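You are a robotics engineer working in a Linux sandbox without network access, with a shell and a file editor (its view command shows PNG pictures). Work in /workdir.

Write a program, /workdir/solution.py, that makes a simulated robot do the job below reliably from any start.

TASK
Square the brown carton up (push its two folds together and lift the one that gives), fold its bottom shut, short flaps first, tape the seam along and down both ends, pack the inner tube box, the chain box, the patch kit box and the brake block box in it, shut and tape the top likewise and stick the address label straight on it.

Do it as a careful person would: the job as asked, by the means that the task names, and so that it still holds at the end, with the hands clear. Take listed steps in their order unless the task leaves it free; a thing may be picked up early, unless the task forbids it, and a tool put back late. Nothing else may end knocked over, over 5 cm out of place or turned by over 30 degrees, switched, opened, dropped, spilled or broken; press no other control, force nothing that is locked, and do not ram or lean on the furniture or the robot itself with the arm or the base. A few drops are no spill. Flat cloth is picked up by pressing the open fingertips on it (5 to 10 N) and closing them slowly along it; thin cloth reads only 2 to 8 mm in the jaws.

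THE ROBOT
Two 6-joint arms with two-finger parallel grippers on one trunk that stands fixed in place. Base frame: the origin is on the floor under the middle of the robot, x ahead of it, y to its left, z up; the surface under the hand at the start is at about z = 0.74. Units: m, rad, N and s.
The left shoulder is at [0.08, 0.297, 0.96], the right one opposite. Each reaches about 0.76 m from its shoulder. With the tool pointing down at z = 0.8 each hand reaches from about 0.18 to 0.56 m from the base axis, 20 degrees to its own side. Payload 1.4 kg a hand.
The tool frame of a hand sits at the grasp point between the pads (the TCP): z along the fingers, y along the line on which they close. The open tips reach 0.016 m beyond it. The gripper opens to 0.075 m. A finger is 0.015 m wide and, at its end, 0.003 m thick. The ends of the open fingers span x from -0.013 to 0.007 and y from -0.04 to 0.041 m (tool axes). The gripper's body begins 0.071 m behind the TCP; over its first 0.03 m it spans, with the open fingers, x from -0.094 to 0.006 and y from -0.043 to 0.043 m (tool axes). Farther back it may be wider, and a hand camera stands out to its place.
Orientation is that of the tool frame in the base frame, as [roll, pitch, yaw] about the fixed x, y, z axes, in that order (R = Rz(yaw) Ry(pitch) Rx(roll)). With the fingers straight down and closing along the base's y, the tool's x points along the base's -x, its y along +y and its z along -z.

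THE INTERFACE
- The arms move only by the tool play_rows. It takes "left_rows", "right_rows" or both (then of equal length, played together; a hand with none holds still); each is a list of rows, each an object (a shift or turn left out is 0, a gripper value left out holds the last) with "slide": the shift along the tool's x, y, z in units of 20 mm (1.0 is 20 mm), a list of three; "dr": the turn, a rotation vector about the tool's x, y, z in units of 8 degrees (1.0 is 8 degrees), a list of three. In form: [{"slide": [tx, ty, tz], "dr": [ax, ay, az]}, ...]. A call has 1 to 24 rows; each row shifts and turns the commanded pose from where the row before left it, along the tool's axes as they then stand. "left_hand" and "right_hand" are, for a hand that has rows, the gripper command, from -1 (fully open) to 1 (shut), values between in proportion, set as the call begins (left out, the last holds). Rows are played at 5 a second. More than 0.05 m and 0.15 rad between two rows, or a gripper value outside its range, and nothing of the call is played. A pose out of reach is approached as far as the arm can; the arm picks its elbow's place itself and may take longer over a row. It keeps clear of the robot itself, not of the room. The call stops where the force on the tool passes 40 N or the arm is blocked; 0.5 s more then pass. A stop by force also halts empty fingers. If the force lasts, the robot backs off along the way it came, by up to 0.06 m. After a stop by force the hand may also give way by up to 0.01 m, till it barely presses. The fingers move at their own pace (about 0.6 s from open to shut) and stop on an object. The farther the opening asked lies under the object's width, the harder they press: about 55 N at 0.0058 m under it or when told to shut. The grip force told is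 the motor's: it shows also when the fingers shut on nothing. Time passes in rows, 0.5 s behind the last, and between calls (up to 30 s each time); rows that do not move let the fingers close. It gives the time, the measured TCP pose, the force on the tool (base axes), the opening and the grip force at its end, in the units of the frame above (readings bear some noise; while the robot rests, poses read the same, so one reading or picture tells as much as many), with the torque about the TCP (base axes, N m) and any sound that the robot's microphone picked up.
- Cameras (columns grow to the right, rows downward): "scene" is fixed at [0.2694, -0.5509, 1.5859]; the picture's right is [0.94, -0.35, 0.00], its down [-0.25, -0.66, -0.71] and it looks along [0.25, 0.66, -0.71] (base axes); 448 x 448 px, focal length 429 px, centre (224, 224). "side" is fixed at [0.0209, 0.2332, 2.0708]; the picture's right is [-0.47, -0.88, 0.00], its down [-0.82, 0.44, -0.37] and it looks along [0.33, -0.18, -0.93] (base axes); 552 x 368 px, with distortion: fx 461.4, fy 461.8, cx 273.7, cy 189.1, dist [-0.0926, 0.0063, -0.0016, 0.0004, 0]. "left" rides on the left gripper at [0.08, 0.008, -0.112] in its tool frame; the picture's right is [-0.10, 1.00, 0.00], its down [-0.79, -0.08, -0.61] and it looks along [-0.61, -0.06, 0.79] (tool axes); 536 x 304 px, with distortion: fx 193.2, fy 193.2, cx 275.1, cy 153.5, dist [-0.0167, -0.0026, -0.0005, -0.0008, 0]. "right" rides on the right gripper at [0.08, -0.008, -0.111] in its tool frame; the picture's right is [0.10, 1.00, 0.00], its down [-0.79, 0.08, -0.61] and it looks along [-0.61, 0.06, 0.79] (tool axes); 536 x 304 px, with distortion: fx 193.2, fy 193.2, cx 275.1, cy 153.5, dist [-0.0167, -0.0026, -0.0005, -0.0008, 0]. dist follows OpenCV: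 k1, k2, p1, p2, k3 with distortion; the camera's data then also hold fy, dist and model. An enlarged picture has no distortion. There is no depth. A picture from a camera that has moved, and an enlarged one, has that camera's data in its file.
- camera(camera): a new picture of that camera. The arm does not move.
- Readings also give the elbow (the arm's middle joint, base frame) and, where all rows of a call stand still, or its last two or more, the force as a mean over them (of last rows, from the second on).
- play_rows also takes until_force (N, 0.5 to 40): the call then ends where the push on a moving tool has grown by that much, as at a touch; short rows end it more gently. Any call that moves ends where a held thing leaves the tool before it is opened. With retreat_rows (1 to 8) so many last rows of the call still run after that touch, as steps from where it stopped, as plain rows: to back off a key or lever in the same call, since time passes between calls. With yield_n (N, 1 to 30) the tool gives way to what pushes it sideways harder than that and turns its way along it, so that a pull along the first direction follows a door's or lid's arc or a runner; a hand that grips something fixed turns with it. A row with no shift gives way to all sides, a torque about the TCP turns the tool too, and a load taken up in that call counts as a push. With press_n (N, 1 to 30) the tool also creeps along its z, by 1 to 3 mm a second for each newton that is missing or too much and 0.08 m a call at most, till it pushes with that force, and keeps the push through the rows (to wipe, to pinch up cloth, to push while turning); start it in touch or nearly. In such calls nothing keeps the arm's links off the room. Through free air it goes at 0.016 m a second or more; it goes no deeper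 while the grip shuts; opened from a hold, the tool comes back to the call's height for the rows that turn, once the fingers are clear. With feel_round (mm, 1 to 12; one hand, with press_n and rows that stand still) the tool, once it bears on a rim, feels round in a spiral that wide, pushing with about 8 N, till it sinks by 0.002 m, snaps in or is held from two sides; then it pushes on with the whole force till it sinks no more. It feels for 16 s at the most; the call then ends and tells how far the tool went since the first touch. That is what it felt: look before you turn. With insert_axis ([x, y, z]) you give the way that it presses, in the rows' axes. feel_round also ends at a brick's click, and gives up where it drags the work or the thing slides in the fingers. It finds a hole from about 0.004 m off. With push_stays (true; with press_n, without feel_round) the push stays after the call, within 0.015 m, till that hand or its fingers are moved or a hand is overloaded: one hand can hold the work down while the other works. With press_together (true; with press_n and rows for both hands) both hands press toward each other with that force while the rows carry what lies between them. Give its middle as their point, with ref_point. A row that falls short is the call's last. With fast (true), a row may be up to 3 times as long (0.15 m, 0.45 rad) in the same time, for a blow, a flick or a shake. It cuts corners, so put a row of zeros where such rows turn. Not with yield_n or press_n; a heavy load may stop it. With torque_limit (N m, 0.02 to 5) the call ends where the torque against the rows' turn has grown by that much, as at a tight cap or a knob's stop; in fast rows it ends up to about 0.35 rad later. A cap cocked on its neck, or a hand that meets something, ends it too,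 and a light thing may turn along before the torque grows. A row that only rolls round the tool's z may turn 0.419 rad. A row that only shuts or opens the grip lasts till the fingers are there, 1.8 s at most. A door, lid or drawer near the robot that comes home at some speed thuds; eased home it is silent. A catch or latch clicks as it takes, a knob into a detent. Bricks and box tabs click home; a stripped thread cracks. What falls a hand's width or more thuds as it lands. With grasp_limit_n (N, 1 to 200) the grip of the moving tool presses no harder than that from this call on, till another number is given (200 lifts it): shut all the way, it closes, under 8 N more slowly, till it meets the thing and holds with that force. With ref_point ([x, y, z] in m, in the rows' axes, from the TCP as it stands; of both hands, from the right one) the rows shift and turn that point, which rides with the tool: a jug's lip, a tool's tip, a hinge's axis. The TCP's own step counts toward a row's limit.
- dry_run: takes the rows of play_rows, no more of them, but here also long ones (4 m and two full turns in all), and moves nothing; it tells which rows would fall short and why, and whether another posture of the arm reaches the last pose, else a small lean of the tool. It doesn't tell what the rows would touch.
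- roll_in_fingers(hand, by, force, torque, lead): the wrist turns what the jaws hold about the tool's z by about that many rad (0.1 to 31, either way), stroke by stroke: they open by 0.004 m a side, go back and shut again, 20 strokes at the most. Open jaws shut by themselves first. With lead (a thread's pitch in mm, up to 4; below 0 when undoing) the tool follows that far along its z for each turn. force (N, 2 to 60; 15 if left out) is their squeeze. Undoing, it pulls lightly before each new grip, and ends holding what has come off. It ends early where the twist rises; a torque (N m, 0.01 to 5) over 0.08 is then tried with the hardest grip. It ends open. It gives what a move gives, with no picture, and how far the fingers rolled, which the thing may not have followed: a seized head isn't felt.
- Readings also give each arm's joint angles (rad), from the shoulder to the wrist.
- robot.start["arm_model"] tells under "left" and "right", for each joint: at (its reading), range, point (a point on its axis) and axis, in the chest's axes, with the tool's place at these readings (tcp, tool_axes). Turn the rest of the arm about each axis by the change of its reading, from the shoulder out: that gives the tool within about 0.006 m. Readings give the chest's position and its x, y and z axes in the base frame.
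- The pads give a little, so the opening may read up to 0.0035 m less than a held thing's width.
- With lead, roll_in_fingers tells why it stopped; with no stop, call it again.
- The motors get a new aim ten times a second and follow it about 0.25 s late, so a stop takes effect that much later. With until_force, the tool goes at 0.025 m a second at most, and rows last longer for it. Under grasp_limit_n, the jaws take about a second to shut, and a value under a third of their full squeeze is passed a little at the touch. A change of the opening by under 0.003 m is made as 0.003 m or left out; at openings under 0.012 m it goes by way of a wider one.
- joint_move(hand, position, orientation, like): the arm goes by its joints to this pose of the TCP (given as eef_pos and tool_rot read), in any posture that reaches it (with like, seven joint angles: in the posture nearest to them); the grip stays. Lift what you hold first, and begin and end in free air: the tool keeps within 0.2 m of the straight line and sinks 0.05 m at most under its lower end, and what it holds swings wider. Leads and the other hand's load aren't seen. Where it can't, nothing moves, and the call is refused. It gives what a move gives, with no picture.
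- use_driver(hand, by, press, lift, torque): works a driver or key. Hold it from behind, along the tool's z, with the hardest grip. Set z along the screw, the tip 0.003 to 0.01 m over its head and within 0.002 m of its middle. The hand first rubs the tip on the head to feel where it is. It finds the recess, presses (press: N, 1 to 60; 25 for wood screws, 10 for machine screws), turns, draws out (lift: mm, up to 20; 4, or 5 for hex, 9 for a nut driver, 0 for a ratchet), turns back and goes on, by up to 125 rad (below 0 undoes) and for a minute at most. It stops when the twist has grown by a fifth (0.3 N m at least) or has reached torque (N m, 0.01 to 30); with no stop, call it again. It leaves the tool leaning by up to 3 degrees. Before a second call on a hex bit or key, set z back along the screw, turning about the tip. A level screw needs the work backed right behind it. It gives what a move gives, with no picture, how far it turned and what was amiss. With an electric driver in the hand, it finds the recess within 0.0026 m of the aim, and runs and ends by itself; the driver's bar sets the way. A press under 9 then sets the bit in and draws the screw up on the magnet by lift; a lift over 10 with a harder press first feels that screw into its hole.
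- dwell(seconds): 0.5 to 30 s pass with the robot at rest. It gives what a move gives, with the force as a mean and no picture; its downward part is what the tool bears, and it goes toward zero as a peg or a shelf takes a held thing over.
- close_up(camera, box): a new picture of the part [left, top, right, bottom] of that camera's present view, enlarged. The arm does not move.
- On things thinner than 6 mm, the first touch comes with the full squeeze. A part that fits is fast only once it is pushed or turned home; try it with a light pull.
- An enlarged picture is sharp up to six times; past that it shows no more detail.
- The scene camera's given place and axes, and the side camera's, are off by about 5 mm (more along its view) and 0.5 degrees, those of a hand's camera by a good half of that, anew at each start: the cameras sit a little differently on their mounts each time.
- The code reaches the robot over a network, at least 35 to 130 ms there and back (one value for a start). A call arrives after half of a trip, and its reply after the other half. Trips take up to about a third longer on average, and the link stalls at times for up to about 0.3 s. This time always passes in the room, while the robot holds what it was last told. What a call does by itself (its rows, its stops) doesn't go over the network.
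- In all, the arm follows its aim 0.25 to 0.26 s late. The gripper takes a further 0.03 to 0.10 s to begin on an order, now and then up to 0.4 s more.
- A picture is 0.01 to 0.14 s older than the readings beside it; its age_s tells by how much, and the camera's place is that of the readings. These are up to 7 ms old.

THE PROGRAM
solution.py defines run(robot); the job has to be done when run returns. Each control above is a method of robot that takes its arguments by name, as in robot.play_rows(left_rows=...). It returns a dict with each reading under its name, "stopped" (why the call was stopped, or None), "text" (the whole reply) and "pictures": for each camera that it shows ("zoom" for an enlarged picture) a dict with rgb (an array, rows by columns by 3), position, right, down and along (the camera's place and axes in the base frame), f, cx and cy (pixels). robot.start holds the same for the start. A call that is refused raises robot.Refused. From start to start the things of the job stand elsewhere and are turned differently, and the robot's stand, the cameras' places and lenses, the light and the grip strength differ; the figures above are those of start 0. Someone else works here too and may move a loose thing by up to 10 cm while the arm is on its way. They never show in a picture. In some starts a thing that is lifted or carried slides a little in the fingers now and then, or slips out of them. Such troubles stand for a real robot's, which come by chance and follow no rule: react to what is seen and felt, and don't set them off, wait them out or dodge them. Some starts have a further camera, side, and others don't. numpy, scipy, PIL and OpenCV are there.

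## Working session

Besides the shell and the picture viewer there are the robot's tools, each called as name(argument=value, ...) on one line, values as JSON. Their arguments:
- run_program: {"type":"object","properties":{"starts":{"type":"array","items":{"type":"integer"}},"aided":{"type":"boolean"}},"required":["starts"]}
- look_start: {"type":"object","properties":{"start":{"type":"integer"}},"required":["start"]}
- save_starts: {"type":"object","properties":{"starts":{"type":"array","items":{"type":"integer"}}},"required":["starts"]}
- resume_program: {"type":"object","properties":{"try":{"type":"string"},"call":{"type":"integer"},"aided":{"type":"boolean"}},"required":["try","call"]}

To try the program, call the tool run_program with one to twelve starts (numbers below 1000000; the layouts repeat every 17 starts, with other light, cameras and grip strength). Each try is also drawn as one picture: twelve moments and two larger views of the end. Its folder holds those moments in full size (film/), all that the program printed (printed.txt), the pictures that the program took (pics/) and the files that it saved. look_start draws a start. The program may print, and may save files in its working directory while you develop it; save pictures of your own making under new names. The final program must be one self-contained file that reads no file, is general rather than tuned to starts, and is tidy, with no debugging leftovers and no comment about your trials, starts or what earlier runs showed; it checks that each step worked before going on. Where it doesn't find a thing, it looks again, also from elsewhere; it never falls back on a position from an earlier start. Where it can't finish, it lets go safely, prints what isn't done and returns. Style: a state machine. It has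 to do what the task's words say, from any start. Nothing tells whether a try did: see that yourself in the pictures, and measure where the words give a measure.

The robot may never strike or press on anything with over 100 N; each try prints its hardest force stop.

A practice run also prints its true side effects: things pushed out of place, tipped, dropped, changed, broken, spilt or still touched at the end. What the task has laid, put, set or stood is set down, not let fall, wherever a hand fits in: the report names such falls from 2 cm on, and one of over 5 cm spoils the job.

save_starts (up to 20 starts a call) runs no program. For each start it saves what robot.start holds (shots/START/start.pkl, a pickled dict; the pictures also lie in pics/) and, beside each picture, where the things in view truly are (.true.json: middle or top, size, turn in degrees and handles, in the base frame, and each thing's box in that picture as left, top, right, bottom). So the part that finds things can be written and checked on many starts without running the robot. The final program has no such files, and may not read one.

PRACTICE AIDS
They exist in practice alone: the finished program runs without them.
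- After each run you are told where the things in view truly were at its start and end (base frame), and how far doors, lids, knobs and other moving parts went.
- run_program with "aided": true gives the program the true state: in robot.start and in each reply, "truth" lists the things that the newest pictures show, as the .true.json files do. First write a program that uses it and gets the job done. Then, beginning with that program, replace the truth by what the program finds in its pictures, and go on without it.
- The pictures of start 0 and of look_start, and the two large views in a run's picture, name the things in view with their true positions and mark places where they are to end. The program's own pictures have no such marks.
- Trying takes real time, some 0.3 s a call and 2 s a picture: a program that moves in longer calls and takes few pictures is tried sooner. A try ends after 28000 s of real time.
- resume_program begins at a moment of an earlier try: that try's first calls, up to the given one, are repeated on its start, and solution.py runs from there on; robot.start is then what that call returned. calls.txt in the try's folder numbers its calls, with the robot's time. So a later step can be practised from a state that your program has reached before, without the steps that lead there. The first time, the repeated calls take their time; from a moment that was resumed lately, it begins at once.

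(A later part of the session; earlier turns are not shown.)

```bash
cd /workdir; cat src/40_motion.py; sed -n 1,330p src/60_steps.py
```

```text
# ---------------------------------------------------------------- motion

def shifted(aim, shift, force=ZERO):
    return aim._replace(point=aim.point + shift, force=force)


def blend(a, b, part):
    """The aim that lies this part of the way from a to b, with b's tool point going straight."""
    start = a.point + a.axes @ (b.at - a.at)
    return Aim(start + (b.point - start) * part, a.axes @ rotation(rotation_vector(a.axes.T @ b.axes) * part),
               b.at, a.force + (b.force - a.force) * part)


class Hands:
    """Turns aims in true coordinates into rows for the robot, and keeps track of the replies."""

    def __init__(self, robot):
        self.robot = robot
        self.left, self.right = self.arms = Arm('left'), Arm('right')
        self.reply, self.sounds = None, ''
        self.note(robot.start)
        for arm in self.arms:
            self.restart(arm)

    def other(self, arm):
        return self.right if arm is self.left else self.left

    def note(self, reply):
        self.reply = reply
        self.sounds += reply['text'].partition('heard:')[2].partition('\n')[0]
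        for arm in self.arms:
            axes = Rotation.from_euler('xyz', reply[arm.name + '_tool_rot']).as_matrix()
            arm.read = arm.joints(np.array(reply[arm.name + '_eef_pos']), axes)

    def listen(self):
        """What has been heard since this was last asked."""
        sounds, self.sounds = self.sounds, ''
        return sounds

    def width(self, arm):
        return self.reply[arm.name + '_gripper_width']

    @staticmethod
    def restart(arm):
        """Take the measured pose as the commanded one, as the robot does after a stop."""
        arm.sent = arm.wanted = arm.read
        arm.aim = arm.measured()
        arm.lead, arm.trim = np.zeros(6), np.zeros(6)

    def hold_still(self, arm):
        """Command the pose that the arm has come to, since after a fault the last command is not known."""
        with suppress(self.robot.Refused):
            self.note(self.robot.joint_move(hand=arm.name, position=list(self.reply[arm.name + '_eef_pos']),
                                            orientation=list(self.reply[arm.name + '_tool_rot'])))
        self.restart(arm)

    @staticmethod
    def row(arm, aim):
        """The row that takes an arm on to the next aim."""
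        wanted = arm.command_for(aim)
        arm.trim = arm.trim * np.exp(-np.abs(wanted + arm.trim - arm.wanted).max() / 0.5)
        wanted = wanted + arm.trim
        arm.lead = np.clip(arm.lead + 5 * (wanted - arm.wanted), -LEAD, LEAD)
        sent = np.clip(wanted + arm.lead, LOWER + 0.01, UPPER - 0.01)
        old, new = arm.chain(arm.sent), arm.chain(sent)
        arm.aim, arm.wanted, arm.sent = aim, wanted, sent
        return {'slide': ((new.position - old.position) @ old.axes / 0.02).tolist(),
                'dr': (rotation_vector(old.axes.T @ new.axes) / (8 * DEG)).tolist()}

    def move(self, paths, step=0.025, grip=None, rest=0, **options):
        """Take the arms through their aims side by side, at most `step` metres a row."""
        grip = grip or {}
        paths = {arm: path if isinstance(path, list) else [path] for arm, path in paths.items()}
        paths = {**{arm: [arm.aim] for arm in grip}, **paths}
        ways = {arm: [arm.aim] for arm in paths}
        for i in range(max(map(len, paths.values()))):
            goals = {arm: path[min(i, len(path) - 1)] for arm, path in paths.items()}
            count = 1
            for arm, goal in goals.items():
                old = arm.chain(arm.command_for(ways[arm][-1]) if i else arm.sent)
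                new = arm.chain(arm.command_for(goal) + (0 if i else arm.trim + arm.lead))
                angle = norm(rotation_vector(old.axes.T @ new.axes))
                count = max(count, int(np.ceil(max(norm(new.position - old.position) / step,
                                                   angle / min(0.085, 7 * step)))))
            for arm, goal in goals.items():
                ways[arm] += [blend(ways[arm][-1], goal, k / count) for k in range(1, count + 1)]
        ways = {arm: way[1:] + way[-1:] * rest for arm, way in ways.items()}
        for arm, opening in grip.items():
            arm.opening = opening
            options[arm.name + '_hand'] = float(np.clip(1 - 2 * opening / OPEN, -1, 1))
        for first in range(0, max(map(len, ways.values())), 24):
            rows = {arm.name + '_rows': [self.row(arm, aim) for aim in way[first:first + 24]]
                    for arm, way in ways.items()}
            try:
                self.note(self.robot.play_rows(**rows, **options))
                fault = self.reply['stopped'] or ('out of reach' in self.reply['text'] and 'out of reach')
            except self.robot.Refused as refusal:
                fault = refusal
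            if fault:
                for arm in self.arms:
                    self.hold_still(arm)
                raise (Slip if 'left the tool' in str(fault) else Trouble)(f'a move was cut short: {fault}')

    def settle(self, *arms, within=0.0015, tries=3):
        """Trim away what friction has left between the aim and the tool, except along its push."""
        for _ in range(tries):
            unsettled = []
            for arm in arms:
                q = arm.solve(arm.aim)
                levers = arm.levers(q, arm.aim.at)
                error = q - arm.true_joints(arm.read) + SAG * (levers @ arm.aim.force + arm.load_torque(q))
                if arm.aim.force.any():
                    along = levers @ arm.aim.force
                    error -= along / STIFFNESS * (along @ error) / (along @ (along / STIFFNESS))
                if norm(error @ levers) > within or np.abs(error).max() > 10 * within:
                    arm.trim = arm.trim + 0.8 * np.clip(error, -0.04, 0.04)
                    unsettled.append(arm)
            if not unsettled:
                return
            self.move({arm: arm.aim for arm in unsettled})

    def grip(self, arm, opening, force=200):
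        """Open or shut the jaws where they are, and give the width that they come to."""
        self.move({}, grip={arm: opening}, rest=3 if force == 200 else 7, grasp_limit_n=force)
        return self.width(arm)

    def feel_table(self, aims):
        """Set shut fingertips on the table; give, for each hand, by how much its height reads too great."""
        def lowest(aim):
            return (aim.point + (TIP_CORNERS - aim.at) @ aim.axes.T)[:, 2].min() - TABLE

        aims = {arm: shifted(aim, -lowest(aim) * UP) for arm, aim in aims.items()}
        self.move({arm: [shifted(aim, 0.006 * UP), shifted(aim, -0.003 * UP, -3 * UP), shifted(aim, -0.002 * UP, -UP)]
                   for arm, aim in aims.items()}, step=0.008)
        return {arm: lowest(arm.measured()) for arm in aims}

    def feel_ahead(self, arm, direction, reach, step):
        """Creep along a direction until the tool stays two steps behind its aim; give how far it got."""
        start = arm.aim
        for way in np.arange(2 * step, reach + step / 2, step):
            self.move({arm: shifted(start, way * direction)})
            reached = (arm.measured(start.at).point - start.point) @ direction
            if way - reached > 2 * step:
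                break
        return reached

    def draw_back(self, arm, point, blocks):
        """Ease a hand that is close to something back along its fingers, and away from a point."""
        if clearance(*arm.spheres(arm.true_joints(arm.read)), blocks) < 0.015:
            here = arm.measured(arm.aim.at)
            away = 0.015 * unit(here.point - point) + 0.01 * UP - 0.035 * here.axes[:, 2] * (len(arm.cargo) == 0)
            self.move({arm: [here, shifted(here, away)]}, step=0.01)

    def spheres_of_other(self, arm):
        other = self.other(arm)
        return sweep_of(other, other.true_joints(other.read), other.sent)

    def travel(self, arm, goal, blocks, opening=None, rest=0):
        """Take one arm through free air to an aim; the jaws narrow before it sets out, or widen when it is there."""
        if opening is not None and opening < arm.opening:
            self.grip(arm, opening)
        q, path = arm.solve(arm.aim), []
        if room_of(arm, arm.solve(goal), arm.command_for(goal), [], self.spheres_of_other(arm)) < -0.008:
            raise Trouble(f'the {arm.name} arm would run into the robot')
        for stop in find_route(arm, q, arm.solve(goal), blocks, self.spheres_of_other(arm)):
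            count = int(np.ceil(np.abs(stop - q).max() / 0.17 + 1e-9))
            path += [arm.aim_of(q + (stop - q) * k / count) for k in range(1, count + 1)]
            q = stop
        if norm(arm.command_for(goal) - arm.command_for(arm.aim)) > 1e-4:
            self.move({arm: path[:-1] + [goal]}, step=0.04, rest=rest)
        if opening is not None and opening > arm.opening:
            self.grip(arm, opening)


# ---------------------------------------------------------------- the job

Held = namedtuple('Held', 'name hold home')
FOLD_RISES = (0, 0.0015, -0.001, 0.0025, -0.002)    # heights at which the right fold is tried, from its middle
CREEP = 0.02    # how far the flat carton goes to the left as it is opened
SQUARE = 68     # the corner angle from which the carton can be stood up
TRACKS = (0, 0.007, -0.007)     # how far beside the seam the roller is aimed, in turn, until the tape takes
TRIES = 9       # how often a state may come round without the job getting on


def grip_for(name):
    """How hard a thing is gripped, in N."""
    return 15 if name in SLOTS else 200


class Job:
    """The state machine. Each state is a method that does one step, checks it, and gives the next state."""

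    def __init__(self, robot):
        self.hands = Hands(robot)
        self.left, self.right = self.hands.arms
        self.world = World()
        self.eyes = Eyes(self.hands, self.world)
        self.held = {}              # by arm
        self.gun_home = None        # where the gun lay before it was taken
        self.gun_ready = None       # where it was laid for taping
        self.intended = []          # the pose that the carton is being carried to
        self.rises = cycle(FOLD_RISES)
        self.seam = None            # the aim with which the left hand holds the long flaps down
        self.track = 0              # how far beside the seam the roller is aimed
        self.passes = Counter()     # how often each end has been gone over with the gun
        self.first = None           # the long flap that is to be folded first
        self.taped = set()
        self.unpacked = list(SLOTS)
        self.label_spot = None      # where on the lid the label was laid
        self.labelled = False
        self.doubts = []            # what has been left although it was not seen to be right

    def run(self):
        state, visits = self.survey, Counter()
        while state:
            key = state, len(self.taped), len(self.unpacked)
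            visits[key] += 1
            state = self.attempt(state if visits[key] <= TRIES else self.finish)

    def attempt(self, state):
        try:
            return state()
        except Trouble as trouble:
            print(f'{state.__name__}: {trouble}')
            return self.retrieve_gun if self.seam and isinstance(trouble, Slip) else self.take_stock

    def survey(self):
        self.eyes.survey()
        return self.lay_gun_ready

    def take_stock(self):
        """After trouble: let go, look at everything anew, and tell from that which step is due."""
        world, eyes = self.world, self.eyes
        if not eyes.surveyed:
            return self.survey
        self.seam = None
        self.let_go(self.hands.arms, keep='label')
        pictures = eyes.look_round(world.carton.centre, world.everything() + sprung_back(world.carton).blocks(), 2)
        eyes.seek('carton', [world.carton, *self.intended, sprung_back(world.carton)], pictures)
        self.intended = []
        for name in [name for name in ('gun', *SLOTS) if name in world.things]:
            if world.carton.holds(eyes.seek(name, [world.things[name]], pictures, TUMBLED)) and name in SLOTS:
                self.note_packed(name)
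        if TOP not in self.taped and not self.gun_is_ready():
            return self.lay_gun_ready
        return self.step_due()

    def step_due(self):
        carton, end = self.world.carton, self.end_in_work()
        if not carton.upper_end():
            return self.stand_up if carton.corner > SQUARE else self.square_up if carton.corner > 12 else self.open_up
        if carton.upper_end() != end:
            return self.lay_on_side
        if self.held:
            within_reach = laying_plan(self.world, self.hands.arms, carton, self.held[self.left].hold)[1] < TIGHT
            return self.lay_label if within_reach else self.draw_carton
        if end not in self.taped and carton.is_shut():
            return self.check_tape
        if carton.is_loose() and abs(carton.corner - 90) > 10 or not self.workable(carton):
            return self.true_up if carton.is_loose() else self.stand_up
        if end == TOP and self.unpacked:
            return self.pack
        if end not in self.taped:
            return self.fold_long_flaps if min(carton.flaps[side, end] for side in SHORT_SIDES) > 78 else self.fold_short_flaps
        return self.return_gun if self.gun_home else self.press_label if self.label_spot else self.take_label

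    def finish(self):
        try:
            self.let_go(self.hands.arms)
        except Trouble as trouble:
            print(f'letting go: {trouble}')
        undone = [f'shutting and taping the {name}' for end, name in ((BOTTOM, 'bottom'), (TOP, 'top')) if end not in self.taped]
        undone += [f'packing the {name}' for name in self.unpacked]
        undone += ['putting the tape gun back'] * bool(self.gun_home) + ['sticking the label on'] * (not self.labelled)
        print('Not done: ' + ', '.join(undone + self.doubts) if undone + self.doubts else 'Done.')

    # ---- what the states share

    def end_in_work(self):
        return TOP if BOTTOM in self.taped else BOTTOM

    def workable(self, carton, limit=TIGHT):
        boxes = self.unpacked if carton.upper_end() == TOP else []
        return can_work(self.world, self.hands.arms, carton, boxes, TOP in self.taped, limit)

    def approach(self, name, plan, opening):
        """Bring hands to the first of their planned aims; give the rest, fitted to a last look at the thing."""
        thing = self.world.things[name]
        for _ in range(4):
            paths = plan(thing)
            for arm, path in paths.items():
                self.hands.travel(arm, path[0], self.world.everything(), opening)
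            self.hands.settle(*paths)
            before, thing = thing, self.eyes.find(name)
            if apart(before, thing) < 0.012:
                return [[carried(aim, before, thing) for aim in path] for path in paths.values()]
        raise Trouble(f'the {name} does not stay where it was seen')

    def stand_back(self, *arms):
        """Take hands up and out of the way; one that the other bars goes after it."""
        for arm in arms[:-1]:
            with suppress(Trouble):
                self.hands.travel(arm, arm.raised(), self.world.everything())
        for arm in arms[::-1]:
            self.hands.travel(arm, arm.raised(), self.world.everything())

    def note_held(self, arm, name, hold, home):
        self.held[arm] = Held(name, hold, home)
        arm.load(hold, *load_of(name, home))

    def note_gripped(self, arm, name, at):
        thing = self.world.things.pop(name)
        self.note_held(arm, name, carried(arm.measured(at), thing, ORIGIN), thing)

    def check_hold(self, arm):
        """The hold that a hand now has on its thing, which may have slid in the fingers."""
        name, hold, home = self.held[arm]
        arm.unload()
        self.note_held(arm, name, self.eyes.find_held(arm, name, hold, home), home)
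        return self.held[arm].hold

    def release(self, arm, way, play):
        """Take the held thing along a way and down till it rests, open the jaws by some play, and come back."""
        hands = self.hands
        for aim in way:
            hands.move({arm: aim}, step=0.015)
            hands.settle(arm)
        depth = hands.feel_ahead(arm, -UP, 1.2 * FEEL_FROM, FEEL_FROM / 5)
        arm.unload()
        hands.move({arm: shifted(way[-1], -depth * UP, -1.5 * UP)}, step=0.005)
        hands.grip(arm, min(OPEN, hands.width(arm) + play))
        del self.held[arm]
        hands.move({arm: way[::-1]}, step=0.015)

    def put_down(self, arm, goal, height=0.07):
        """Lay the held thing on the table, coming down from this height."""
        hands, world, (name, hold, _) = self.hands, self.world, self.held[arm]
        hands.travel(arm, shifted(placed(hold, goal), height * UP), world.everything())
        aim = placed(self.check_hold(arm), goal)
        way = [shifted(aim, above * UP) for above in (height, FEEL_FROM)]
        self.release(arm, best_of([(way, way_cost(arm, way, world.all_but()))], f'put the {name} down'), 0.024)
        world.things[name] = goal
        hands.move({arm: shifted(aim, 0.08 * UP)})
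        return self.eyes.find(name)

    def let_go(self, arms, keep=None):
        """Draw hands off whatever they touch, lay down what they hold, and raise them."""
        hands, world = self.hands, self.world
        for arm, (name, hold, home) in list(self.held.items()):
            if name != 'label' and hands.grip(arm, 0, grip_for(name)) < 0.012:
                fallen = pose_held(arm, hold, home)
                world.things[name] = home._replace(centre=vec(*fallen.centre[:2], home.centre[2]),
                                                   axes=turn(UP, bearing(fallen.axes[:, 0])))
                arm.unload()
                del self.held[arm]
        for arm in arms:
            if arm not in self.held and arm.opening < hands.width(arm) - 0.001:
                hands.grip(arm, min(OPEN, hands.width(arm) + 0.018))
        for arm in arms:
            with suppress(Trouble):
                hands.draw_back(arm, world.carton.centre if world.things else WORKSPACE, world.everything())
        self.stand_back(*[arm for arm in arms if arm not in self.held])
        for arm, (name, hold, home) in list(self.held.items()):
            if name != 'label':
                self.put_down(arm, free_place(world, arm, name, hold, home))
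            elif name != keep:
                hands.travel(arm, label_aim(home, hold, *LABEL_DOWN[0]), world.everything())
                self.release(arm, [label_aim(home, hold, *place) for place in LABEL_DOWN[:-1]], 0.008)
            self.stand_back(arm)

    # ---- the gun

    def take_gun(self, holds, costs):
        """Grip the gun by the best of some holds, given what each costs in the work that follows."""
        def plan(gun):
            aim = placed(best_of(zip(holds, costs + gun_costs(self.world, self.right, gun, holds)), 'take the gun'), gun)
            return {self.right: [shifted(aim, 0.07 * UP), aim]}

        way, = self.approach('gun', plan, GUN_JAWS)
        self.hands.move({self.right: way}, step=0.015)
        self.hands.settle(self.right)
        if not 0.017 < self.hands.grip(self.right, 0) < 0.027:
            raise Trouble('the jaws missed the handle of the gun')
        self.gun_home = self.gun_home or self.world.things['gun']
        self.note_gripped(self.right, 'gun', ZERO)

    def move_gun(self, goal):
        """Lift the gun a little and lay it down nearby; tell how far from its goal it comes to lie."""
        self.take_gun(GUN_HOLDS, np.arange(len(GUN_HOLDS)) / 4 + gun_costs(self.world, self.right, goal, GUN_HOLDS))
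        self.hands.move({self.right: shifted(self.right.aim, 0.03 * UP)}, step=0.012)
        return apart(self.put_down(self.right, goal, 0.03), goal)

    def gun_is_ready(self):
        return self.gun_ready and apart(self.world.things['gun'], self.gun_ready) < 0.03

    def lay_gun_ready(self):
        if self.move_gun(gun_aside(self.world, self.right, self.world.things['gun'])) > 0.04:
            raise Trouble('the gun does not lie where it was laid')
        self.gun_ready = self.world.things['gun']
        return self.tape if self.seam else self.step_due()

    def retrieve_gun(self):
        """Get the gun ready to be gripped anew, while the left hand goes on holding the seam."""
        self.hands.move({self.left: self.seam}, step=0.008)
        self.let_go([self.right])
        gun = self.world.things['gun']
        self.eyes.seek('gun', [gun], self.eyes.look_round(gun.centre, self.world.everything(), 2), TUMBLED)
        return self.tape if self.gun_is_ready() else self.lay_gun_ready

    def return_gun(self):
        if self.move_gun(self.gun_home) > 0.03:
            raise Trouble('the gun is not back in its place')
        self.gun_home = None
        return self.take_label

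    # ---- squaring up

    def slide_flat(self):
        """Press the carton flat and slide it, if need be, to where both hands get at its folds; tell if it fell short."""
        world, arms, carton = self.world, self.hands.arms, self.world.carton
        options = []
        for ahead, left, part in zip(*grid(np.arange(-0.12, 0.13, 0.03), np.arange(-0.18, 0.1, 0.03), (0, 0.5, 1))):
            pose = carton.changed(carton.centre + vec(ahead, left, 0),
                                  turn(UP, part * (90 - bearing(carton.along()))) @ carton.axes)
            way = apart(pose, carton)
            options.append((pose, 400 * (pose.centre[0] - WORK_SPOT[0]) ** 2 + 10 * way + 2 * (way > 0.003)))

        def rate(pose):
            cost = fold_spot(world, arms, opened(pose, 2), CREEP)[1]
            return pose, cost + (cost < UNFIT and squaring_plan(world, arms, opened(slid_along(pose, CREEP), 28))[1] / 2)

        goal = best_of([search(options, rate, 3, None)], 'reach the folds')
        if apart(goal, carton) <= 0.003:
            return False

        def plan(lying):
            flat, rise = opened(lying, 2), WIDTH * np.sin(lying.corner * DEG)
            return {arm: best_of([drag_plan(arm, flat.centre + 0.13 * arm.side * flat.along() + 0.005 * UP, flat, opened(goal, 2),
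                                            world.clutter(), 5, rise * (0.75 - arm.side / 4))], 'slide the carton') for arm in arms}

        self.hands.move(dict(zip(arms, self.approach('carton', plan, 0))), step=0.012)
        return apart(self.eyes.find('carton', goal), goal) > 0.005

    def squeeze_folds(self):
        """Feel for the two folds, push them together and lift the right one; tell whether the carton opened."""
        hands, world, left, right = self.hands, self.world, self.left, self.right
        spot, backs, heights = None, dict.fromkeys(hands.arms, 0.012), dict.fromkeys(hands.arms, 0)

        def plan(flat):
            nonlocal spot
            spot = best_of([fold_spot(world, hands.arms, flat)], 'reach the folds')
            return {arm: [fold_aim(arm, flat, spot, 2, 0, backs[arm], 0.03)] for arm in hands.arms}

        def on_fold(arm, corner, squeeze, back=0.0, above=0.0):
            aim = fold_aim(arm, carton, spot, corner, squeeze, backs[arm] + back, heights[arm] + above)
            return aim._replace(force=aim.force - 3 * UP * (arm is left and not above))

        def on_folds(*moments):
            return {arm: [on_fold(arm, *moment) for moment in moments] for arm in hands.arms}

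        self.approach('carton', plan, 0)
        carton = world.carton
        heights = hands.feel_table({arm: on_fold(arm, 0, 0) for arm in hands.arms})
        heights[right] += next(self.rises)
        hands.move({left: on_fold(left, 2, 0), right: on_fold(right, 2, 0, -0.008, 0.001)}, step=0.005)
        hands.settle(right, within=0.001)
        backs[right] -= 0.008 + hands.feel_ahead(right, carton.along(), 0.04, 0.002)
        if backs[right] < -0.032:
            raise Trouble('the fingertips did not meet the folds')
        hands.move({right: on_fold(right, 2, 0, 0.002)})
        hands.settle(right, within=0.0007, tries=4)
        hands.move(on_folds((2, 0, -0.001), (2, 3), (2, 19)), step=0.006)
        hands.move(on_folds((14, 19)), step=0.004)
        pushed = slid_along(carton, backs[left])
        if self.eyes.find('carton', opened(pushed, 14), tilted(opened(pushed, 2), 5), opened(pushed, 2)).corner < 7:
            hands.move(on_folds((2, 19), (2, 0, 0.01, 0.012), (2, 0, 0.012, 0.03)), step=0.008)
            self.eyes.find('carton', opened(pushed, 2))
            return False
        hands.move(on_folds(*[(angle, max(3, 190 / angle)) for angle in np.linspace(14, 90, 9)]), step=0.008)
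        hands.move(on_folds(*[(angle, 1) for angle in range(80, 20, -10)], (27, 0, 0.03, 0.004)), step=0.012)
        return self.eyes.find('carton', opened(pushed, 27)).corner > 12

    def open_up(self):
        """Open the flat carton at its folds, which have to be met to a millimetre or two."""
        for _ in range(3):
            if not self.slide_flat():
                break
        if not any(self.squeeze_folds() for _ in range(2)):
            raise Trouble('neither fold gives')
        return self.square_up

    def square_up(self):
        """Take the opened carton well past square, for it springs back by some fifty degrees."""
        hands, world, left, right, square = self.hands, self.world, self.left, self.right, None

        def plan(carton):
            nonlocal square
            ways, square = best_of([squaring_plan(world, hands.arms, carton)], 'reach the folds')
            return ways

        if squaring_plan(world, hands.arms, world.carton)[1] >= 4 * TIGHT:
            self.slide_flat()
            return self.step_due()
        stopping, pushing = self.approach('carton', plan, 0)
```

```bash
cd /workdir; sed -n 330,750p src/60_steps.py
```

```text
        stopping, pushing = self.approach('carton', plan, 0)
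        hands.grip(right, ASTRIDE)
        self.intended = [square]
        hands.move({left: stopping[:10], right: pushing[:10]}, step=0.008)
        hands.move({left: stopping[10:]}, step=0.015)
        hands.move({right: pushing[10:13]}, step=0.008)
        hands.move({right: pushing[13:]}, step=0.006)
        if self.eyes.find('carton', square, opened(square, 50)).corner < SQUARE:
            raise Trouble('the carton does not stay square')
        return self.stand_up

    # ---- turning the carton

    def carry(self, goal, tip=0):
        """Squeeze the carton between the fingertips, tip it about its long axis, and set it down at a goal."""
        hands, world = self.hands, self.world

        def plan(carton):
            return {arm: best_of([squeeze_plan(world, arm, tipping(carton, goal, tip))], 'turn the carton')
                    for arm in hands.arms}

        paths = dict(zip(hands.arms, self.approach('carton', plan, 0)))
        if world.carton.corner < SQUARE:
            raise Trouble('the carton has not stayed square')
        self.intended = [tipping(world.carton, goal, tip)[-1].resting()]
        hands.move({arm: path[:3] for arm, path in paths.items()}, step=0.005)
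        hands.move({arm: path[3:-3] for arm, path in paths.items()}, step=0.01)
        hands.move({arm: path[-3:] for arm, path in paths.items()}, step=0.006)
        return self.eyes.find('carton', *self.intended, world.carton.toward(goal, 1))

    def places(self, carton):
        """Poses on the table that have room for this carton, each with a cost for lying far from the best."""
        course = 86 + carton.course() - carton.squared().course()
        poses = [carton.at(vec(x, y), course + more) for x, y, more in
                 zip(*grid(np.arange(0.32, 0.5, 0.02), np.arange(-0.14, -0.03, 0.02), (-4, 0, 4)))]
        return [(pose, 40 * norm(pose.centre[:2] - WORK_SPOT) + 0.15 * abs(pose.course() - course))
                for pose in poses if self.world.has_room_for(pose, 0.02)]

    def work_place(self, carton, cost_of_getting):
        """The best of the places to which this carton can be got and where the next work can be done on it."""
        def rate(pose):
            cost = cost_of_getting(pose)
            return pose, cost * (cost > TIGHT) if cost < UNFIT and self.workable(pose) else UNFIT

        return best_of([search(self.places(carton), rate, 0)], 'work on the carton')

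    def lay_on_side(self):
        """Tip the standing carton onto a wall, where it can then be stood on its other end."""
        world, arms, carton = self.world, self.hands.arms, self.world.carton

        def rate(option):
            pose, tip = option
            return option, (carrying_cost(world, arms, carton, pose, tip)
                            + carrying_cost(world, arms, pose, pose.tipped(tip), tip))

        options = [((pose, tip), cost) for tip in (90, -90) for pose, cost in self.places(carton.tipped(tip))]
        if self.carry(*best_of([search(options, rate, 6)], 'turn the carton')).upper_end():
            raise Trouble('the carton did not lie down')
        return self.stand_up

    def stand_up(self):
        """Stand the carton with the right end up, at a place where the next work can be done on it."""
        world, carton, tip = self.world, self.world.carton, tip_for(self.world.carton, self.end_in_work())
        goal = self.work_place(carton.tipped(tip), lambda pose: carrying_cost(world, self.hands.arms, carton, pose, tip))
        if self.carry(goal, tip).upper_end() != self.end_in_work():
            raise Trouble('the carton does not stand as it should')
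        return self.step_due()

    def true_up(self):
        """Take the standing tube by its short flaps, and draw it square and to a place where it can be shut."""
        hands, world = self.hands, self.world
        goal = self.work_place(world.carton.squared(), lambda pose: truing_plan(world, hands.arms, world.carton, pose)[1])
        paths = dict(zip(hands.arms, self.approach('carton', lambda carton: best_of(
            [truing_plan(world, hands.arms, carton, goal)], 'square the carton'), 0.034)))
        hands.move({arm: path[:2] for arm, path in paths.items()}, step=0.012)
        if min(hands.grip(arm, 0) for arm in paths) < 0.0012:
            raise Trouble('the jaws missed a flap')
        self.intended = [goal]
        hands.move({arm: path[2:-1] for arm, path in paths.items()}, step=0.008)
        hands.move({}, grip=dict.fromkeys(paths, 0.025), rest=3)
        hands.move({arm: path[-1] for arm, path in paths.items()})
        self.eyes.find('carton', goal)
        return self.step_due()

    # ---- shutting an end

    def fold_short_flaps(self):
        """Fold both short flaps in at once, then let the left jaws hold both down."""
        hands, world, left, right = self.hands, self.world, self.left, self.right
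        side, end = world.carton.left_side(), world.carton.upper_end()

        def plan(carton):
            if not self.workable(carton, UNFIT):
                raise Trouble('the carton cannot be shut where it stands')
            self.first = min(LONG_SIDES, key=lambda first: shutting_cost(world, left, right, carton, first))
            spanning = swept(left, span_plan(world, left, carton.squared(), self.first)[0][-1:], OPEN)
            return {left: best_of([short_flap_plan(world, left, carton, side, 0.062)], 'fold a flap'),
                    right: best_of([short_flap_plan(world, right, carton, 2 - side, 0.052, spanning)], 'fold a flap')}

        left_way, right_way = self.approach('carton', plan, 0)
        hands.move({left: left_way, right: right_way}, step=0.008)
        hands.move({left: left_way[-3:3:-1]})
        carton = self.eyes.find('carton', world.carton.squared().bent([side], 60).bent([2 - side], 102))
        span = best_of([span_plan(world, left, carton, self.first)], 'hold the short flaps')
        hands.travel(left, span[0], world.everything(), OPEN)
        hands.settle(left)
        hands.move({left: span}, step=0.008)
        hands.move({right: shifted(right.aim, 0.03 * UP - 0.07 * right.aim.axes[:, 2])})
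        carton = self.eyes.find('carton', carton.bent(SHORT_SIDES, 95))
        if min(carton.flaps[k, end] for k in SHORT_SIDES) < 80:
            raise Trouble('a short flap sprang up')
        return self.fold_long_flaps

    def pinch(self, arm, plan):
        """Take a long flap between the jaws; give the aims that bend it and draw off it."""
        others = self.hands.spheres_of_other(arm)
        way, = self.approach('carton', lambda carton: {arm: best_of([plan(carton, others)], 'bend a flap')}, 0.034)
        self.hands.move({arm: way[:2]}, step=0.012)
        if self.hands.grip(arm, 0) < 0.0012:
            raise Trouble('the jaws missed a flap')
        return way[2:]

    def fold_long_flaps(self):
        """Bend the long flaps in; the right jaws bend the first over the held short ones, and keep hold of it."""
        hands, world, left, right = self.hands, self.world, self.left, self.right
        first, second, end = self.first, 4 - self.first, world.carton.upper_end()
        way = self.pinch(right, lambda carton, others: bend_plan(
            world, right, carton, first, [*np.linspace(carton.flaps[first, end], 55, 5), FIRST_BEND], others, 0))
        hands.move({right: way[:-2]}, step=0.008)
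        if left.aim.force.any():
            hands.move({left: shifted(left.aim, 0.1 * UP + 0.01 * world.carton.wall(second).axes[:, 0])})
        hands.move({right: way[-1]}, step=0.008)
        self.eyes.find('carton', world.carton.bent([first], FIRST_BEND).bent(SHORT_SIDES, 88))
        way = self.pinch(left, lambda carton, others: second_bend_plan(world, left, carton, second, others))
        hands.move({left: way[:-1]}, step=0.008)
        hands.grip(left, 0.025)
        hands.move({left: way[-1]})
        self.eyes.find('carton', world.carton.bent([second], 30))
        return self.hold_seam

    def hold_seam(self):
        """Press both long flaps down with the left jaws, which take the first one over from the right."""
        hands, world, left, right = self.hands, self.world, self.left, self.right
        carton = world.carton
        taping = swept(with_gun(right, TAPING_HOLDS[3]), [roller_aim(TAPING_HOLDS[3], carton.lid(), *TAPE_OVER[-1])])
        way, openings = best_of([seam_plan(world, left, carton, hands.spheres_of_other(left), taping)], 'hold the seam')
        hands.travel(left, way[0], world.everything(), openings[0])
        hands.settle(left)
        for i, (aim, opening) in enumerate(zip(way[1:], openings[1:])):
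            if i == 4 and not carton.is_shut():
                hands.grip(right, 0.022)
                edge = LENGTH / 2 + (right.aim.point - carton.centre) @ carton.along()
                hands.move({right: shifted(right.aim, -(edge + 0.055) * carton.along())}, step=0.01)
            hands.move({left: aim}, step=0.008, grip={left: opening})
        shortfall = (left.measured(left.aim.at).point - left.aim.point)[2]
        if shortfall > 0.01 or not self.eyes.find('carton', carton.bent(range(4), 90)).is_shut():
            raise Trouble('the long flaps did not go down')
        self.seam = left.aim
        return self.tape

    def rolling(self, *places):
        """The aims that put the gun's roller at places on the carton."""
        lid = self.world.carton.lid()
        lid = lid._replace(centre=lid.centre + self.track * lid.axes[:, 1])
        return [roller_aim(self.held[self.right].hold, lid, *place) for place in places]

    def roll(self, places, shift=ZERO):
        """Take the roller through places, shifted in the lid's frame; give where in that frame it has come to."""
        lid, right = self.world.carton.lid(), self.right
        self.hands.move({right: [shifted(aim, lid.axes @ shift, aim.force) for aim in self.rolling(*places)]}, step=0.007)
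        return (right.measured(right.aim.at).point - lid.centre) @ lid.axes

    def taping_slope(self):
        return best_of([taping_plan(self.world, *self.hands.arms, self.world.carton.lid(), [self.held[self.right].hold])],
                       'tape the seam')[1]

    def start_tape(self, track):
        """Roll up the right end wall and along half of the seam; tell by the sound whether the tape took."""
        hands, self.track = self.hands, track
        hands.move({self.right: self.rolling(TAPE_BEFORE)}, step=0.012)
        hands.settle(self.right)
        hands.listen()
        wall = self.roll(TAPE_UP)[0]
        if abs(wall + WALL_RUN) > 0.015:
            raise Trouble('the roller did not meet the end wall')
        if 'rip' not in hands.listen():
            return False
        if not any(self.roll([place])[0] > wall + 0.016 for place in TAPE_CLIMB) or self.roll(TAPE_OVER)[0] < -0.04:
            raise Trouble('the roller did not get over the edge')
        sounds = hands.listen()
        if 'rip' in sounds and 'snap' not in sounds:
            return True
        self.roll(TAPE_BACK)
        return False

    def tape(self):
        """Take the gun and start the tape, while the left hand holds the seam."""
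        hands, world, left, right = self.hands, self.world, self.left, self.right
        costs = vec(*[taping_plan(world, left, right, world.carton.lid(), [hold])[1] for hold in TAPING_HOLDS])
        self.take_gun(TAPING_HOLDS, costs + 0.1 * np.minimum(maximum_filter1d(costs, 3), TIGHT))    # the hold may come out askew
        gripped = self.held[right]
        hands.move({right: shifted(right.aim, 0.08 * UP)}, step=0.015)
        self.approach('carton', lambda carton: {right: self.rolling(TAPE_BEFORE)}, None)
        if norm(rotation_vector(gripped.hold.axes.T @ self.check_hold(right).axes)) > 6 * DEG:
            raise Slip('the gun has turned in the fingers')
        self.note_held(right, *gripped)     # while nothing has slid, this is truer than what the picture tells
        self.taping_slope()
        if not any(map(self.start_tape, np.roll(TRACKS, -self.passes[world.carton.upper_end()]))):
            raise Trouble('the tape does not take')
        return self.tape_far_end

    def tape_far_end(self):
        """Roll on along the seam and down the left end wall, where the left hand braces the carton, and tear the tape off."""
        hands, world, left, right = self.hands, self.world, self.left, self.right
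        carton, slope, self.seam = world.carton, self.taping_slope(), None
        hands.move({left: [shifted(left.aim, ZERO), shifted(left.aim, 0.03 * UP + 0.05 * carton.along())]}, step=0.012)
        self.stand_back(left)
        seen = self.eyes.find('carton')
        if apart(seen, carton) > 0.02 or not seen.is_shut():
            raise Trouble('the carton did not stay shut and in its place')
        felt = np.clip(self.roll(tape_along(slope))[2] - ROLLER_RADIUS, -0.01, 0.008) * UP
        (over, brace), = self.approach('carton', lambda carton: {left: best_of([brace_plan(
            world, left, carton.lid(), swept(right, self.rolling(*tape_round(slope), *tape_down(slope))))], 'brace the carton')}, 0)
        hands.move({left: [shifted(brace, ZERO), brace]}, step=0.006)
        hands.listen()
        self.roll(tape_round(slope)[:1], felt)
        if 'rip' not in hands.listen():
            self.roll(tape_along(slope)[1:] + tape_round(slope)[:1], felt - 0.005 * UP)
        self.roll(tape_round(slope)[1:2], felt)
        if all(self.roll(tape_round(slope, beyond)[2:], felt)[2] > felt[2] - 0.005 for beyond in (0.008, 0.016, 0.026)):
            raise Trouble('the roller did not get over the edge')
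        if self.roll(tape_down(slope), felt)[2] > felt[2] - 0.03:
            raise Trouble('the roller did not get down the end wall')
        self.passes[carton.upper_end()] += 1
        hands.move({left: [shifted(brace, ZERO), over]}, step=0.01)
        self.stand_back(left)
        hands.move({right: self.rolling(*TAPE_OFF)}, step=0.015)
        self.put_down(right, self.held[right].home)
        return self.check_tape

    def check_tape(self):
        """See that the tape runs along the seam and down both end walls; else go over it again."""
        world, eyes = self.world, self.eyes
        self.stand_back(*self.hands.arms)
        carton = eyes.find('carton')
        shows = eyes.tape_shows()
        if shows[TAPE_FACES[:, 2] > 0].mean() < 0.15:
            world.things['carton'] = sprung_back(carton)
            eyes.find('carton')
            return self.step_due()
        if not shows.all():
            if self.passes[carton.upper_end()] < len(TRACKS):
                return self.hold_seam if self.workable(carton) else self.stand_up
            self.doubts.append('taping a seam without a gap')
        self.taped.add(carton.upper_end())
        world.things['carton'] = carton.bent(range(4), 90).changed(corner=90)
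        return self.return_gun if TOP in self.taped else self.lay_on_side

    # ---- packing

    def note_packed(self, name):
        del self.world.things[name]
        self.unpacked.remove(name)

    def take_box(self, name):
        """Grip a box and lift it; give the arm, and the place on the table that the box goes to, if any."""
        hands, world, half = self.hands, self.world, self.world.things[name].half
        arm = place = None

        def plan(box):
            nonlocal arm, place
            arm, hold, place = best_of([pack_plan(world, hands.arms, name)], f'pack the {name}')
            self.stand_back(hands.other(arm))
            return {arm: [shifted(placed(hold, box), 0.05 * UP), placed(hold, box)]}

        way, = self.approach(name, plan, jaws_for(world.things[name]))
        hands.move({arm: way}, step=0.012)
        hands.settle(arm)
        if abs(hands.grip(arm, 0, grip_for(name)) - 2 * half[1]) > 0.006:
            raise Trouble(f'the jaws missed the {name}')
        self.note_gripped(arm, name, TIP)
        hands.move({arm: shifted(arm.aim, 0.05 * UP)}, step=0.015)
        return arm, place

    def fetch_box(self):
        """Draw the next box out from where the jaws cannot get at it."""
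        name, goal = self.unpacked[0], None

        def plan(box):
            nonlocal goal
            way, goal = best_of([fetch_plan(self.world, self.left, name)], f'fetch the {name}')
            return {self.left: way}

        self.stand_back(self.right)
        way, = self.approach(name, plan, 0)
        self.hands.move({self.left: way}, step=0.008)
        if apart(self.world.things[name], self.eyes.find(name, goal)) < 0.015:
            raise Trouble(f'the {name} did not come along')
        return self.pack

    def pack(self):
        """Lay the next box in the carton, or else where the hand that packs it can get at it."""
        world, name = self.world, self.unpacked[0]
        if pack_plan(world, self.hands.arms, name)[1] >= TIGHT:
            return self.fetch_box if self.workable(world.carton) else self.stand_up
        arm, place = self.take_box(name)
        if place:
            self.put_down(arm, place)
            return self.pack

        def slot():
            way_round = turn(UP, 180 * (self.held[arm].hold.axes[0, 0] * arm.side < 0))
            return moved(SLOTS[name]._replace(axes=way_round), ORIGIN, world.carton.floor())

        def plan(carton):
            hold = self.held[arm].hold
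            way = way_in(arm, placed(hold, slot()), carton.floor())
            return {arm: best_of([(way, slot_costs(world, arm, carton, name, stack([hold]), 0.004)[0])], f'pack the {name}')}

        self.approach('carton', plan, None)
        self.check_hold(arm)
        goal = slot()
        self.release(arm, plan(world.carton)[arm][:-1], 0.011)
        world.things[name] = goal
        if not self.eyes.find('carton').holds(self.eyes.find(name)):
            raise Trouble(f'the {name} is not in the carton')
        self.note_packed(name)
        self.stand_back(arm)
        return self.pack if self.unpacked else self.fold_short_flaps

    # ---- the label

    def take_label(self):
        """Pinch the end of the label that stands out of the feeder, and draw the label off."""
        hands, world, left, hold = self.hands, self.world, self.left, None

        def plan(label):
            nonlocal hold
            hold, way = best_of([peeling_plan(world, hands.arms, world.carton)], 'take the label')
            return {left: way}

        def pinched(aim):
            hands.move({left: aim}, grip={left: 0.014}, rest=2)
            with suppress(Trouble):     # the first touch on so thin a thing may trip the force stop
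                hands.grip(left, 0)
            return hands.grip(left, 0) < 0.001

        self.stand_back(self.right)
        if not self.workable(self.eyes.find('carton')):
            return self.stand_up
        way, = self.approach('label', plan, 0.025)
        hands.move({left: way[:2]}, step=0.008)
        hands.settle(left)
        if not any(pinched(shifted(way[1], -back * world.things['label'].axes[:, 0])) for back in (0, 0.004, 0.008)):
            raise Trouble('the jaws caught the lip of the feeder')
        self.note_held(left, 'label', hold, world.things.pop('label'))
        hands.move({left: way[2]}, step=0.006)
        home = self.held[left].home
        if self.eyes.sight('label', [home], self.eyes.glance(home.centre, 0.12), ZERO).trusted():
            world.things['label'] = self.held.pop(left).home
            left.unload()
            raise Trouble('the label stayed in the feeder')
        return self.lay_label

    def draw_carton(self):
        """With the label in the left hand, draw the carton by its lid to where the label can be laid."""
        hands, world, hold = self.hands, self.world, self.held[self.left].hold
        poses = [world.carton.at(vec(x, y), world.carton.course()) for x, y in
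                 zip(*grid(np.arange(0.28, 0.52, 0.03), np.arange(-0.24, 0.1, 0.04)))]
        goal = best_of([(pose, laying_plan(world, hands.arms, pose, hold)[1] + UNFIT * (not world.has_room_for(pose)))
                        for pose in poses], 'lay the label')
        way, = self.approach('carton', lambda carton: {self.right: best_of(
            [drag_plan(self.right, carton.lid().centre, carton, goal, world.clutter(), 10)], 'draw the carton')}, 0)
        hands.move({self.right: way}, step=0.008)
        self.eyes.find('carton', goal)
        self.stand_back(self.right)
        return self.lay_label

    def lay_label(self):
        """Lay the label on the lid, hanging end first, and let go of it while the other hand holds that end down."""
        hands, world, left, right = self.hands, self.world, self.left, self.right
        way, = self.approach('carton', lambda carton: {left: best_of(
            [laying_plan(world, hands.arms, carton, self.held[left].hold)], 'lay the label')}, None)
        hands.move({left: way[:1]})
        hands.settle(left)
        hands.move({left: way[1:5]}, step=0.005)
        left.unload()
        dab = best_of([dab_plan(world, right, label_place(world.carton), 0.035, hands.spheres_of_other(right))], 'press the label')
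        hands.travel(right, dab[0], world.everything(), 0)
        hands.settle(right)
        hands.move({right: dab[1:3]}, step=0.006)
        hands.move({left: way[5]}, grip={left: 0.008}, rest=2)
        del self.held[left]
        self.label_spot = moved(label_place(world.carton), world.carton.lid(), ORIGIN)
        hands.move({left: way[6]}, step=0.006)
        hands.move({left: way[7]})
        hands.move({right: dab[3:]}, step=0.01)
        return self.press_label

    def press_label(self):
        """Press the label on from end to end, and see that it lies straight."""
        hands, world, right = self.hands, self.world, self.right

        def label():
            return moved(self.label_spot, ORIGIN, world.carton.lid())

        self.stand_back(self.left)
        for along in (0.038, 0, -0.038):
            way, = self.approach('carton', lambda carton: {right: best_of([dab_plan(world, right, label(), along)], 'press the label')}, 0)
            hands.move({right: way}, step=0.008)
        seen = self.eyes.find('label', label())
        del world.things['label']
        self.labelled = abs(wrap(bearing(seen.axes[:, 0]) - world.carton.course(), 180)) < 8
        return self.finish


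def run(robot):
    Job(robot).run()
```

```bash
cd /workdir; cat src/50_vision.py
```

```text
# ---------------------------------------------------------------- pictures

# Colours as (warmth, greenness, lightness); the first two count from the card's, the last from the table's.
PALETTE = {'card': (0, 0, 0.1), 'wood': (-0.23, -0.02, 0), 'plaster': (-0.35, -0.04, 0.25),
           'white': (-0.42, -0.05, 0.7), 'dark': (-0.42, -0.05, -0.6), 'blue': (-1.05, -0.09, -0.1),
           'green': (-0.45, 0.33, 0), 'yellow': (0.5, 0.32, 0), 'red': (0.4, -0.37, 0),
           'tape': (0.42, 0.06, 0), 'orange': (0.72, -0.03, 0.1)}

Look = namedtuple('Look', 'parts evidence creased printed', defaults=(False, False))
Look.__doc__ = "How a thing shows: its blocks at a pose, and how much each colour speaks for it."
Edges = namedtuple('Edges', 'index pixels across')


def evidence(**weights):
    return vec(*[weights.get(name, -1) for name in PALETTE])


def colours_of(rgb):
    red, green, blue = np.moveaxis(np.log(cv2.GaussianBlur(np.float32(rgb), (0, 0), 0.7) + 8), -1, 0)
    return np.stack([red - blue, green - (red + blue) / 2, (red + green + blue) / 3], -1)


def tint_of(colours):
    """The colour of card to a camera, from where the peaks of card, wood and grey things lie."""
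    warmth = max(np.arange(0.3, 0.68, 0.01), key=lambda card: sum(
        np.sum(np.abs(colours[:, 0] - card - PALETTE[name][0]) < 0.03) ** 0.5 for name in ('card', 'wood', 'dark')))
    return np.median(colours[np.abs(colours[:, 0] - warmth) < 0.05], 0) * vec(1, 1, 0)


def depths(origin, rays, blocks):
    """How far along each ray the first of the blocks lies."""
    nearest, rays = np.full(len(rays), np.inf), np.float32(rays.T)
    for block in blocks:
        slope = 1 / (np.float32(block.axes.T) @ rays + 1e-12)
        middle, half = np.float32((block.centre - origin) @ block.axes)[:, None], np.float32(block.half)[:, None]
        enter, leave = (middle * slope - half * np.abs(slope)).max(0), (middle * slope + half * np.abs(slope)).min(0)
        nearest = np.where((enter > 0) & (enter < leave), np.minimum(enter, nearest), nearest)
    return nearest


@lru_cache(maxsize=None)
def edge_pattern(half):
    """Points on the longer edges of a block, each followed by the direction of its edge."""
    rows, spacing = [], np.clip(max(half) / 8, 0.006, 0.03)
    for axis in np.flatnonzero(np.array(half) > 0.004):
        count = int(np.ceil(2 * half[axis] / spacing))
        points = np.stack(grid((2 * np.arange(count) + 1) / count - 1, (-1, 1), (-1, 1)), -1)
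        rows += [[*point, *LEVEL[axis]] for point in np.roll(points, axis, 1) * half]
    return np.array(rows)


def edges_of(blocks):
    patterns = [(block, edge_pattern(tuple(block.half))) for block in blocks]
    return (np.vstack([block.centre + pattern[:, :3] @ block.axes.T for block, pattern in patterns]),
            np.vstack([pattern[:, 3:] @ block.axes.T for block, pattern in patterns]))


def pose_in(data):
    return Block(vec(*data['position']), axes_from(vec(*data['along']), vec(*data['right'])), ZERO)


class Camera:
    """The scene camera, or the one on an arm's hand."""

    def __init__(self, name, data, arm=None):
        self.name, self.arm = name, arm
        self.mount = arm and moved(pose_in(data), Block(*arm.chain(arm.read)[:2], ZERO), ORIGIN)
        self.error = np.zeros(6)    # shift and turn on its mount
        self.tint = None


class Picture:
    """A picture, where it was taken from, and what of it the arms hide."""

    STRIDE = 4

    def __init__(self, camera, data, hands):
        self.camera, arm = camera, camera.arm
        self.focal, self.middle = vec(data['f'], data.get('fy', data['f'])), vec(data['cx'], data['cy']) - 0.5
        lens = np.r_[np.c_[np.diag(self.focal), self.middle], [UP]]
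        self.colours = colours_of(cv2.undistort(data['rgb'], lens, np.array(data.get('dist', np.zeros(5)))))
        self.size = vec(*self.colours.shape[1::-1])
        self.given = pose_in(data)
        self.reading = arm and arm.joints(*moved(ORIGIN, camera.mount, self.given)[:2])
        self.place()
        self.lattice = np.stack(grid(*(np.arange(0, size, self.STRIDE) for size in self.size)), -1)
        self.arms = self.arm_depths(hands)
        self.shares = self.image = self.outline = self.cover = None

    def place(self):
        """Work out the camera's true pose from the present calibration."""
        camera, pose = self.camera, self.given
        if camera.arm:
            pose = moved(camera.mount, ORIGIN, Block(*camera.arm.aim_of(camera.arm.true_joints(self.reading))[:3]))
        self.pose = moved(Block(camera.error[:3], rotation(camera.error[3:]), ZERO), ORIGIN, pose)

    def project(self, points):
        local = (points - self.pose.centre) @ self.pose.axes
        return self.middle + self.focal * local[..., :2] / np.maximum(local[..., 2:], 1e-3), local[..., 2]

    def rays(self, pixels):
        return ((pixels - self.middle) / self.focal) @ self.pose.axes[:, :2].T + self.pose.axes[:, 2]

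    def depths(self, pixels, blocks):
        return depths(self.pose.centre, self.rays(pixels), blocks)

    def arm_depths(self, hands):
        rays, nearest = self.rays(self.lattice), np.full(len(self.lattice), 9.0)
        length = norm(rays)
        for arm in hands.arms:
            centres, radii = arm.spheres(arm.true_joints(arm.read), hands.width(arm))
            for centre, radius in zip(centres - self.pose.centre, radii + 0.005):
                along = rays @ centre / length
                inside = radius ** 2 - centre @ centre + along ** 2
                enter = (along - np.sqrt(np.abs(inside))) / length
                nearest = np.where((inside > 0) & (enter > 0.02), np.minimum(enter, nearest), nearest)
        return nearest

    def attend(self, look, others):
        """Get ready to look for a thing that these other blocks may hide."""
        if self.shares is None:
            colours = self.colours - np.float32(self.camera.tint)
            colours[..., 2] -= np.median(np.r_[colours[np.abs(colours[..., 0] + 0.17) < 0.13][::7, 2], 4.6])
            colours = np.moveaxis(colours, -1, 0)
            gaps = np.stack([sum((weight * (part - value)) ** 2 for part, value, weight in zip(colours, colour, (1, 1.5, 0.2)))
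                             for colour in PALETTE.values()])
            self.shares = (gaps + 1e-4) ** -2
            self.shares /= self.shares.sum(0)
        self.image = np.tensordot(np.float32(look.evidence), self.shares, 1)
        self.outline = self.image + 0.6 * look.printed * self.shares[list(PALETTE).index('white')]
        self.cover = np.minimum(self.arms, self.depths(self.lattice, others))

    def shows(self, pixels, depth):
        cell = np.clip(np.rint(pixels / self.STRIDE), 0, (self.size - 1) // self.STRIDE).astype(int)
        cover = self.cover.reshape(int(np.ceil(self.size[0] / self.STRIDE)), -1)[cell[..., 0], cell[..., 1]]
        return (depth > 0.02) & (depth < cover) & np.all((pixels > 1) & (pixels < self.size - 2), -1)

    @staticmethod
    def sample(image, pixels):
        return cv2.remap(image, np.float32(pixels), None, cv2.INTER_LINEAR, borderMode=cv2.BORDER_REPLICATE)

    def evidence_at(self, points):
        pixels, depth = self.project(points)
        return self.sample(self.image, pixels) * self.shows(pixels, depth)

    def agreement(self, blocks, point):
        """The areas within the blocks' outline that speak for and against them, as if they lay at this point."""
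        votes = self.image[::self.STRIDE, ::self.STRIDE].T.ravel()[self.depths(self.lattice, blocks) < self.cover]
        depth = max(self.project(point)[1], 0.6 * norm(point - self.pose.centre))
        return vec(votes[votes > 0].sum(), -votes[votes < 0].sum()) * (self.STRIDE * depth / self.focal[0]) ** 2

    def match(self, blocks, reach, creased):
        """Find the blocks' edges in the picture, within a reach (in metres) of where they should be."""
        points, ways = edges_of(blocks)
        pixels, depth = self.project(points)
        index = np.flatnonzero(self.shows(pixels, depth) & (depth < self.depths(pixels, blocks) + 0.002))
        pixels, depth = pixels[index], depth[index]
        along = unit(self.project(points[index] + 1e-3 * ways[index])[0] - pixels + 1e-9)
        across = along[:, ::-1] * vec(1, -1)
        if not len(index):
            return Edges(index, pixels, across)
        before, behind = (np.isfinite(self.depths(pixels + side * across, blocks)) for side in (-1, 1))
        outward, radius = before * 1.0 - behind, np.maximum(reach * self.focal[0] / depth, 3.5)
        places = np.linspace(-1.4, 1.4, 43)
        lines = pixels[:, None] + (radius[:, None] * places)[..., None] * across[:, None]
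        offsets = places[:, None] - places[6:-6]
        kernel = -offsets * np.exp(-(offsets / 0.22) ** 2)
        kernel /= np.abs(kernel).sum(0) / 2

        def steps(image):
            return np.mean([self.sample(image, lines + side * along[:, None]) for side in (-1.5, 0, 1.5)], 0) @ kernel

        light = np.tanh(np.abs(steps(self.colours[..., 2])) / 0.25)
        strength = np.maximum(outward[:, None] * steps(self.outline), 0) * (0.6 + light)
        strength += light * (outward == 0)[:, None] * (creased and reach < 0.013)
        best = np.argmax(strength * (1 - 0.4 * places[6:-6] ** 2), 1)
        near = strength ** 4 * (np.abs(np.arange(31) - best[:, None]) <= 2) + 1e-12
        found = (strength[np.arange(len(best)), best] > 0.3) & (best > 0) & (best < 30)
        pixels = pixels + (radius * (near @ places[6:-6]) / near.sum(1))[:, None] * across
        return Edges(index[found], pixels[found], (across * depth[:, None] / self.focal[0])[found])


def fit(model, spread, pictures, reaches, creased):
    """The parameters at which the edges of a model's blocks lie on those in the pictures.

    The spread tells how far each parameter is likely to be from zero.
    """
    x, moves = np.zeros(np.count_nonzero(spread)), np.diag(spread)[spread > 0]

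    def misses(x):
        points = edges_of(model(x @ moves))[0]
        return np.concatenate([dot(picture.project(points[edges.index])[0] - edges.pixels, edges.across)
                               for picture, edges in zip(pictures, found)])

    for reach in reaches:
        blocks = model(x @ moves)
        found = [picture.match(blocks, reach, creased) for picture in pictures]
        miss, step = misses(x), 0 * x
        slopes = np.array([(misses(x + 0.01 * way) - miss) / 0.01 for way in np.eye(len(x))])
        for scale in reach * vec(1, 0.5, 0.25, 0.25, 0.25):
            weight = 0.25 / (scale ** 2 + (miss + step @ slopes) ** 2)
            step = np.linalg.solve(slopes * weight @ slopes.T + np.eye(len(x)), -slopes * weight @ miss - x)
        x = x + step
    return x @ moves
```

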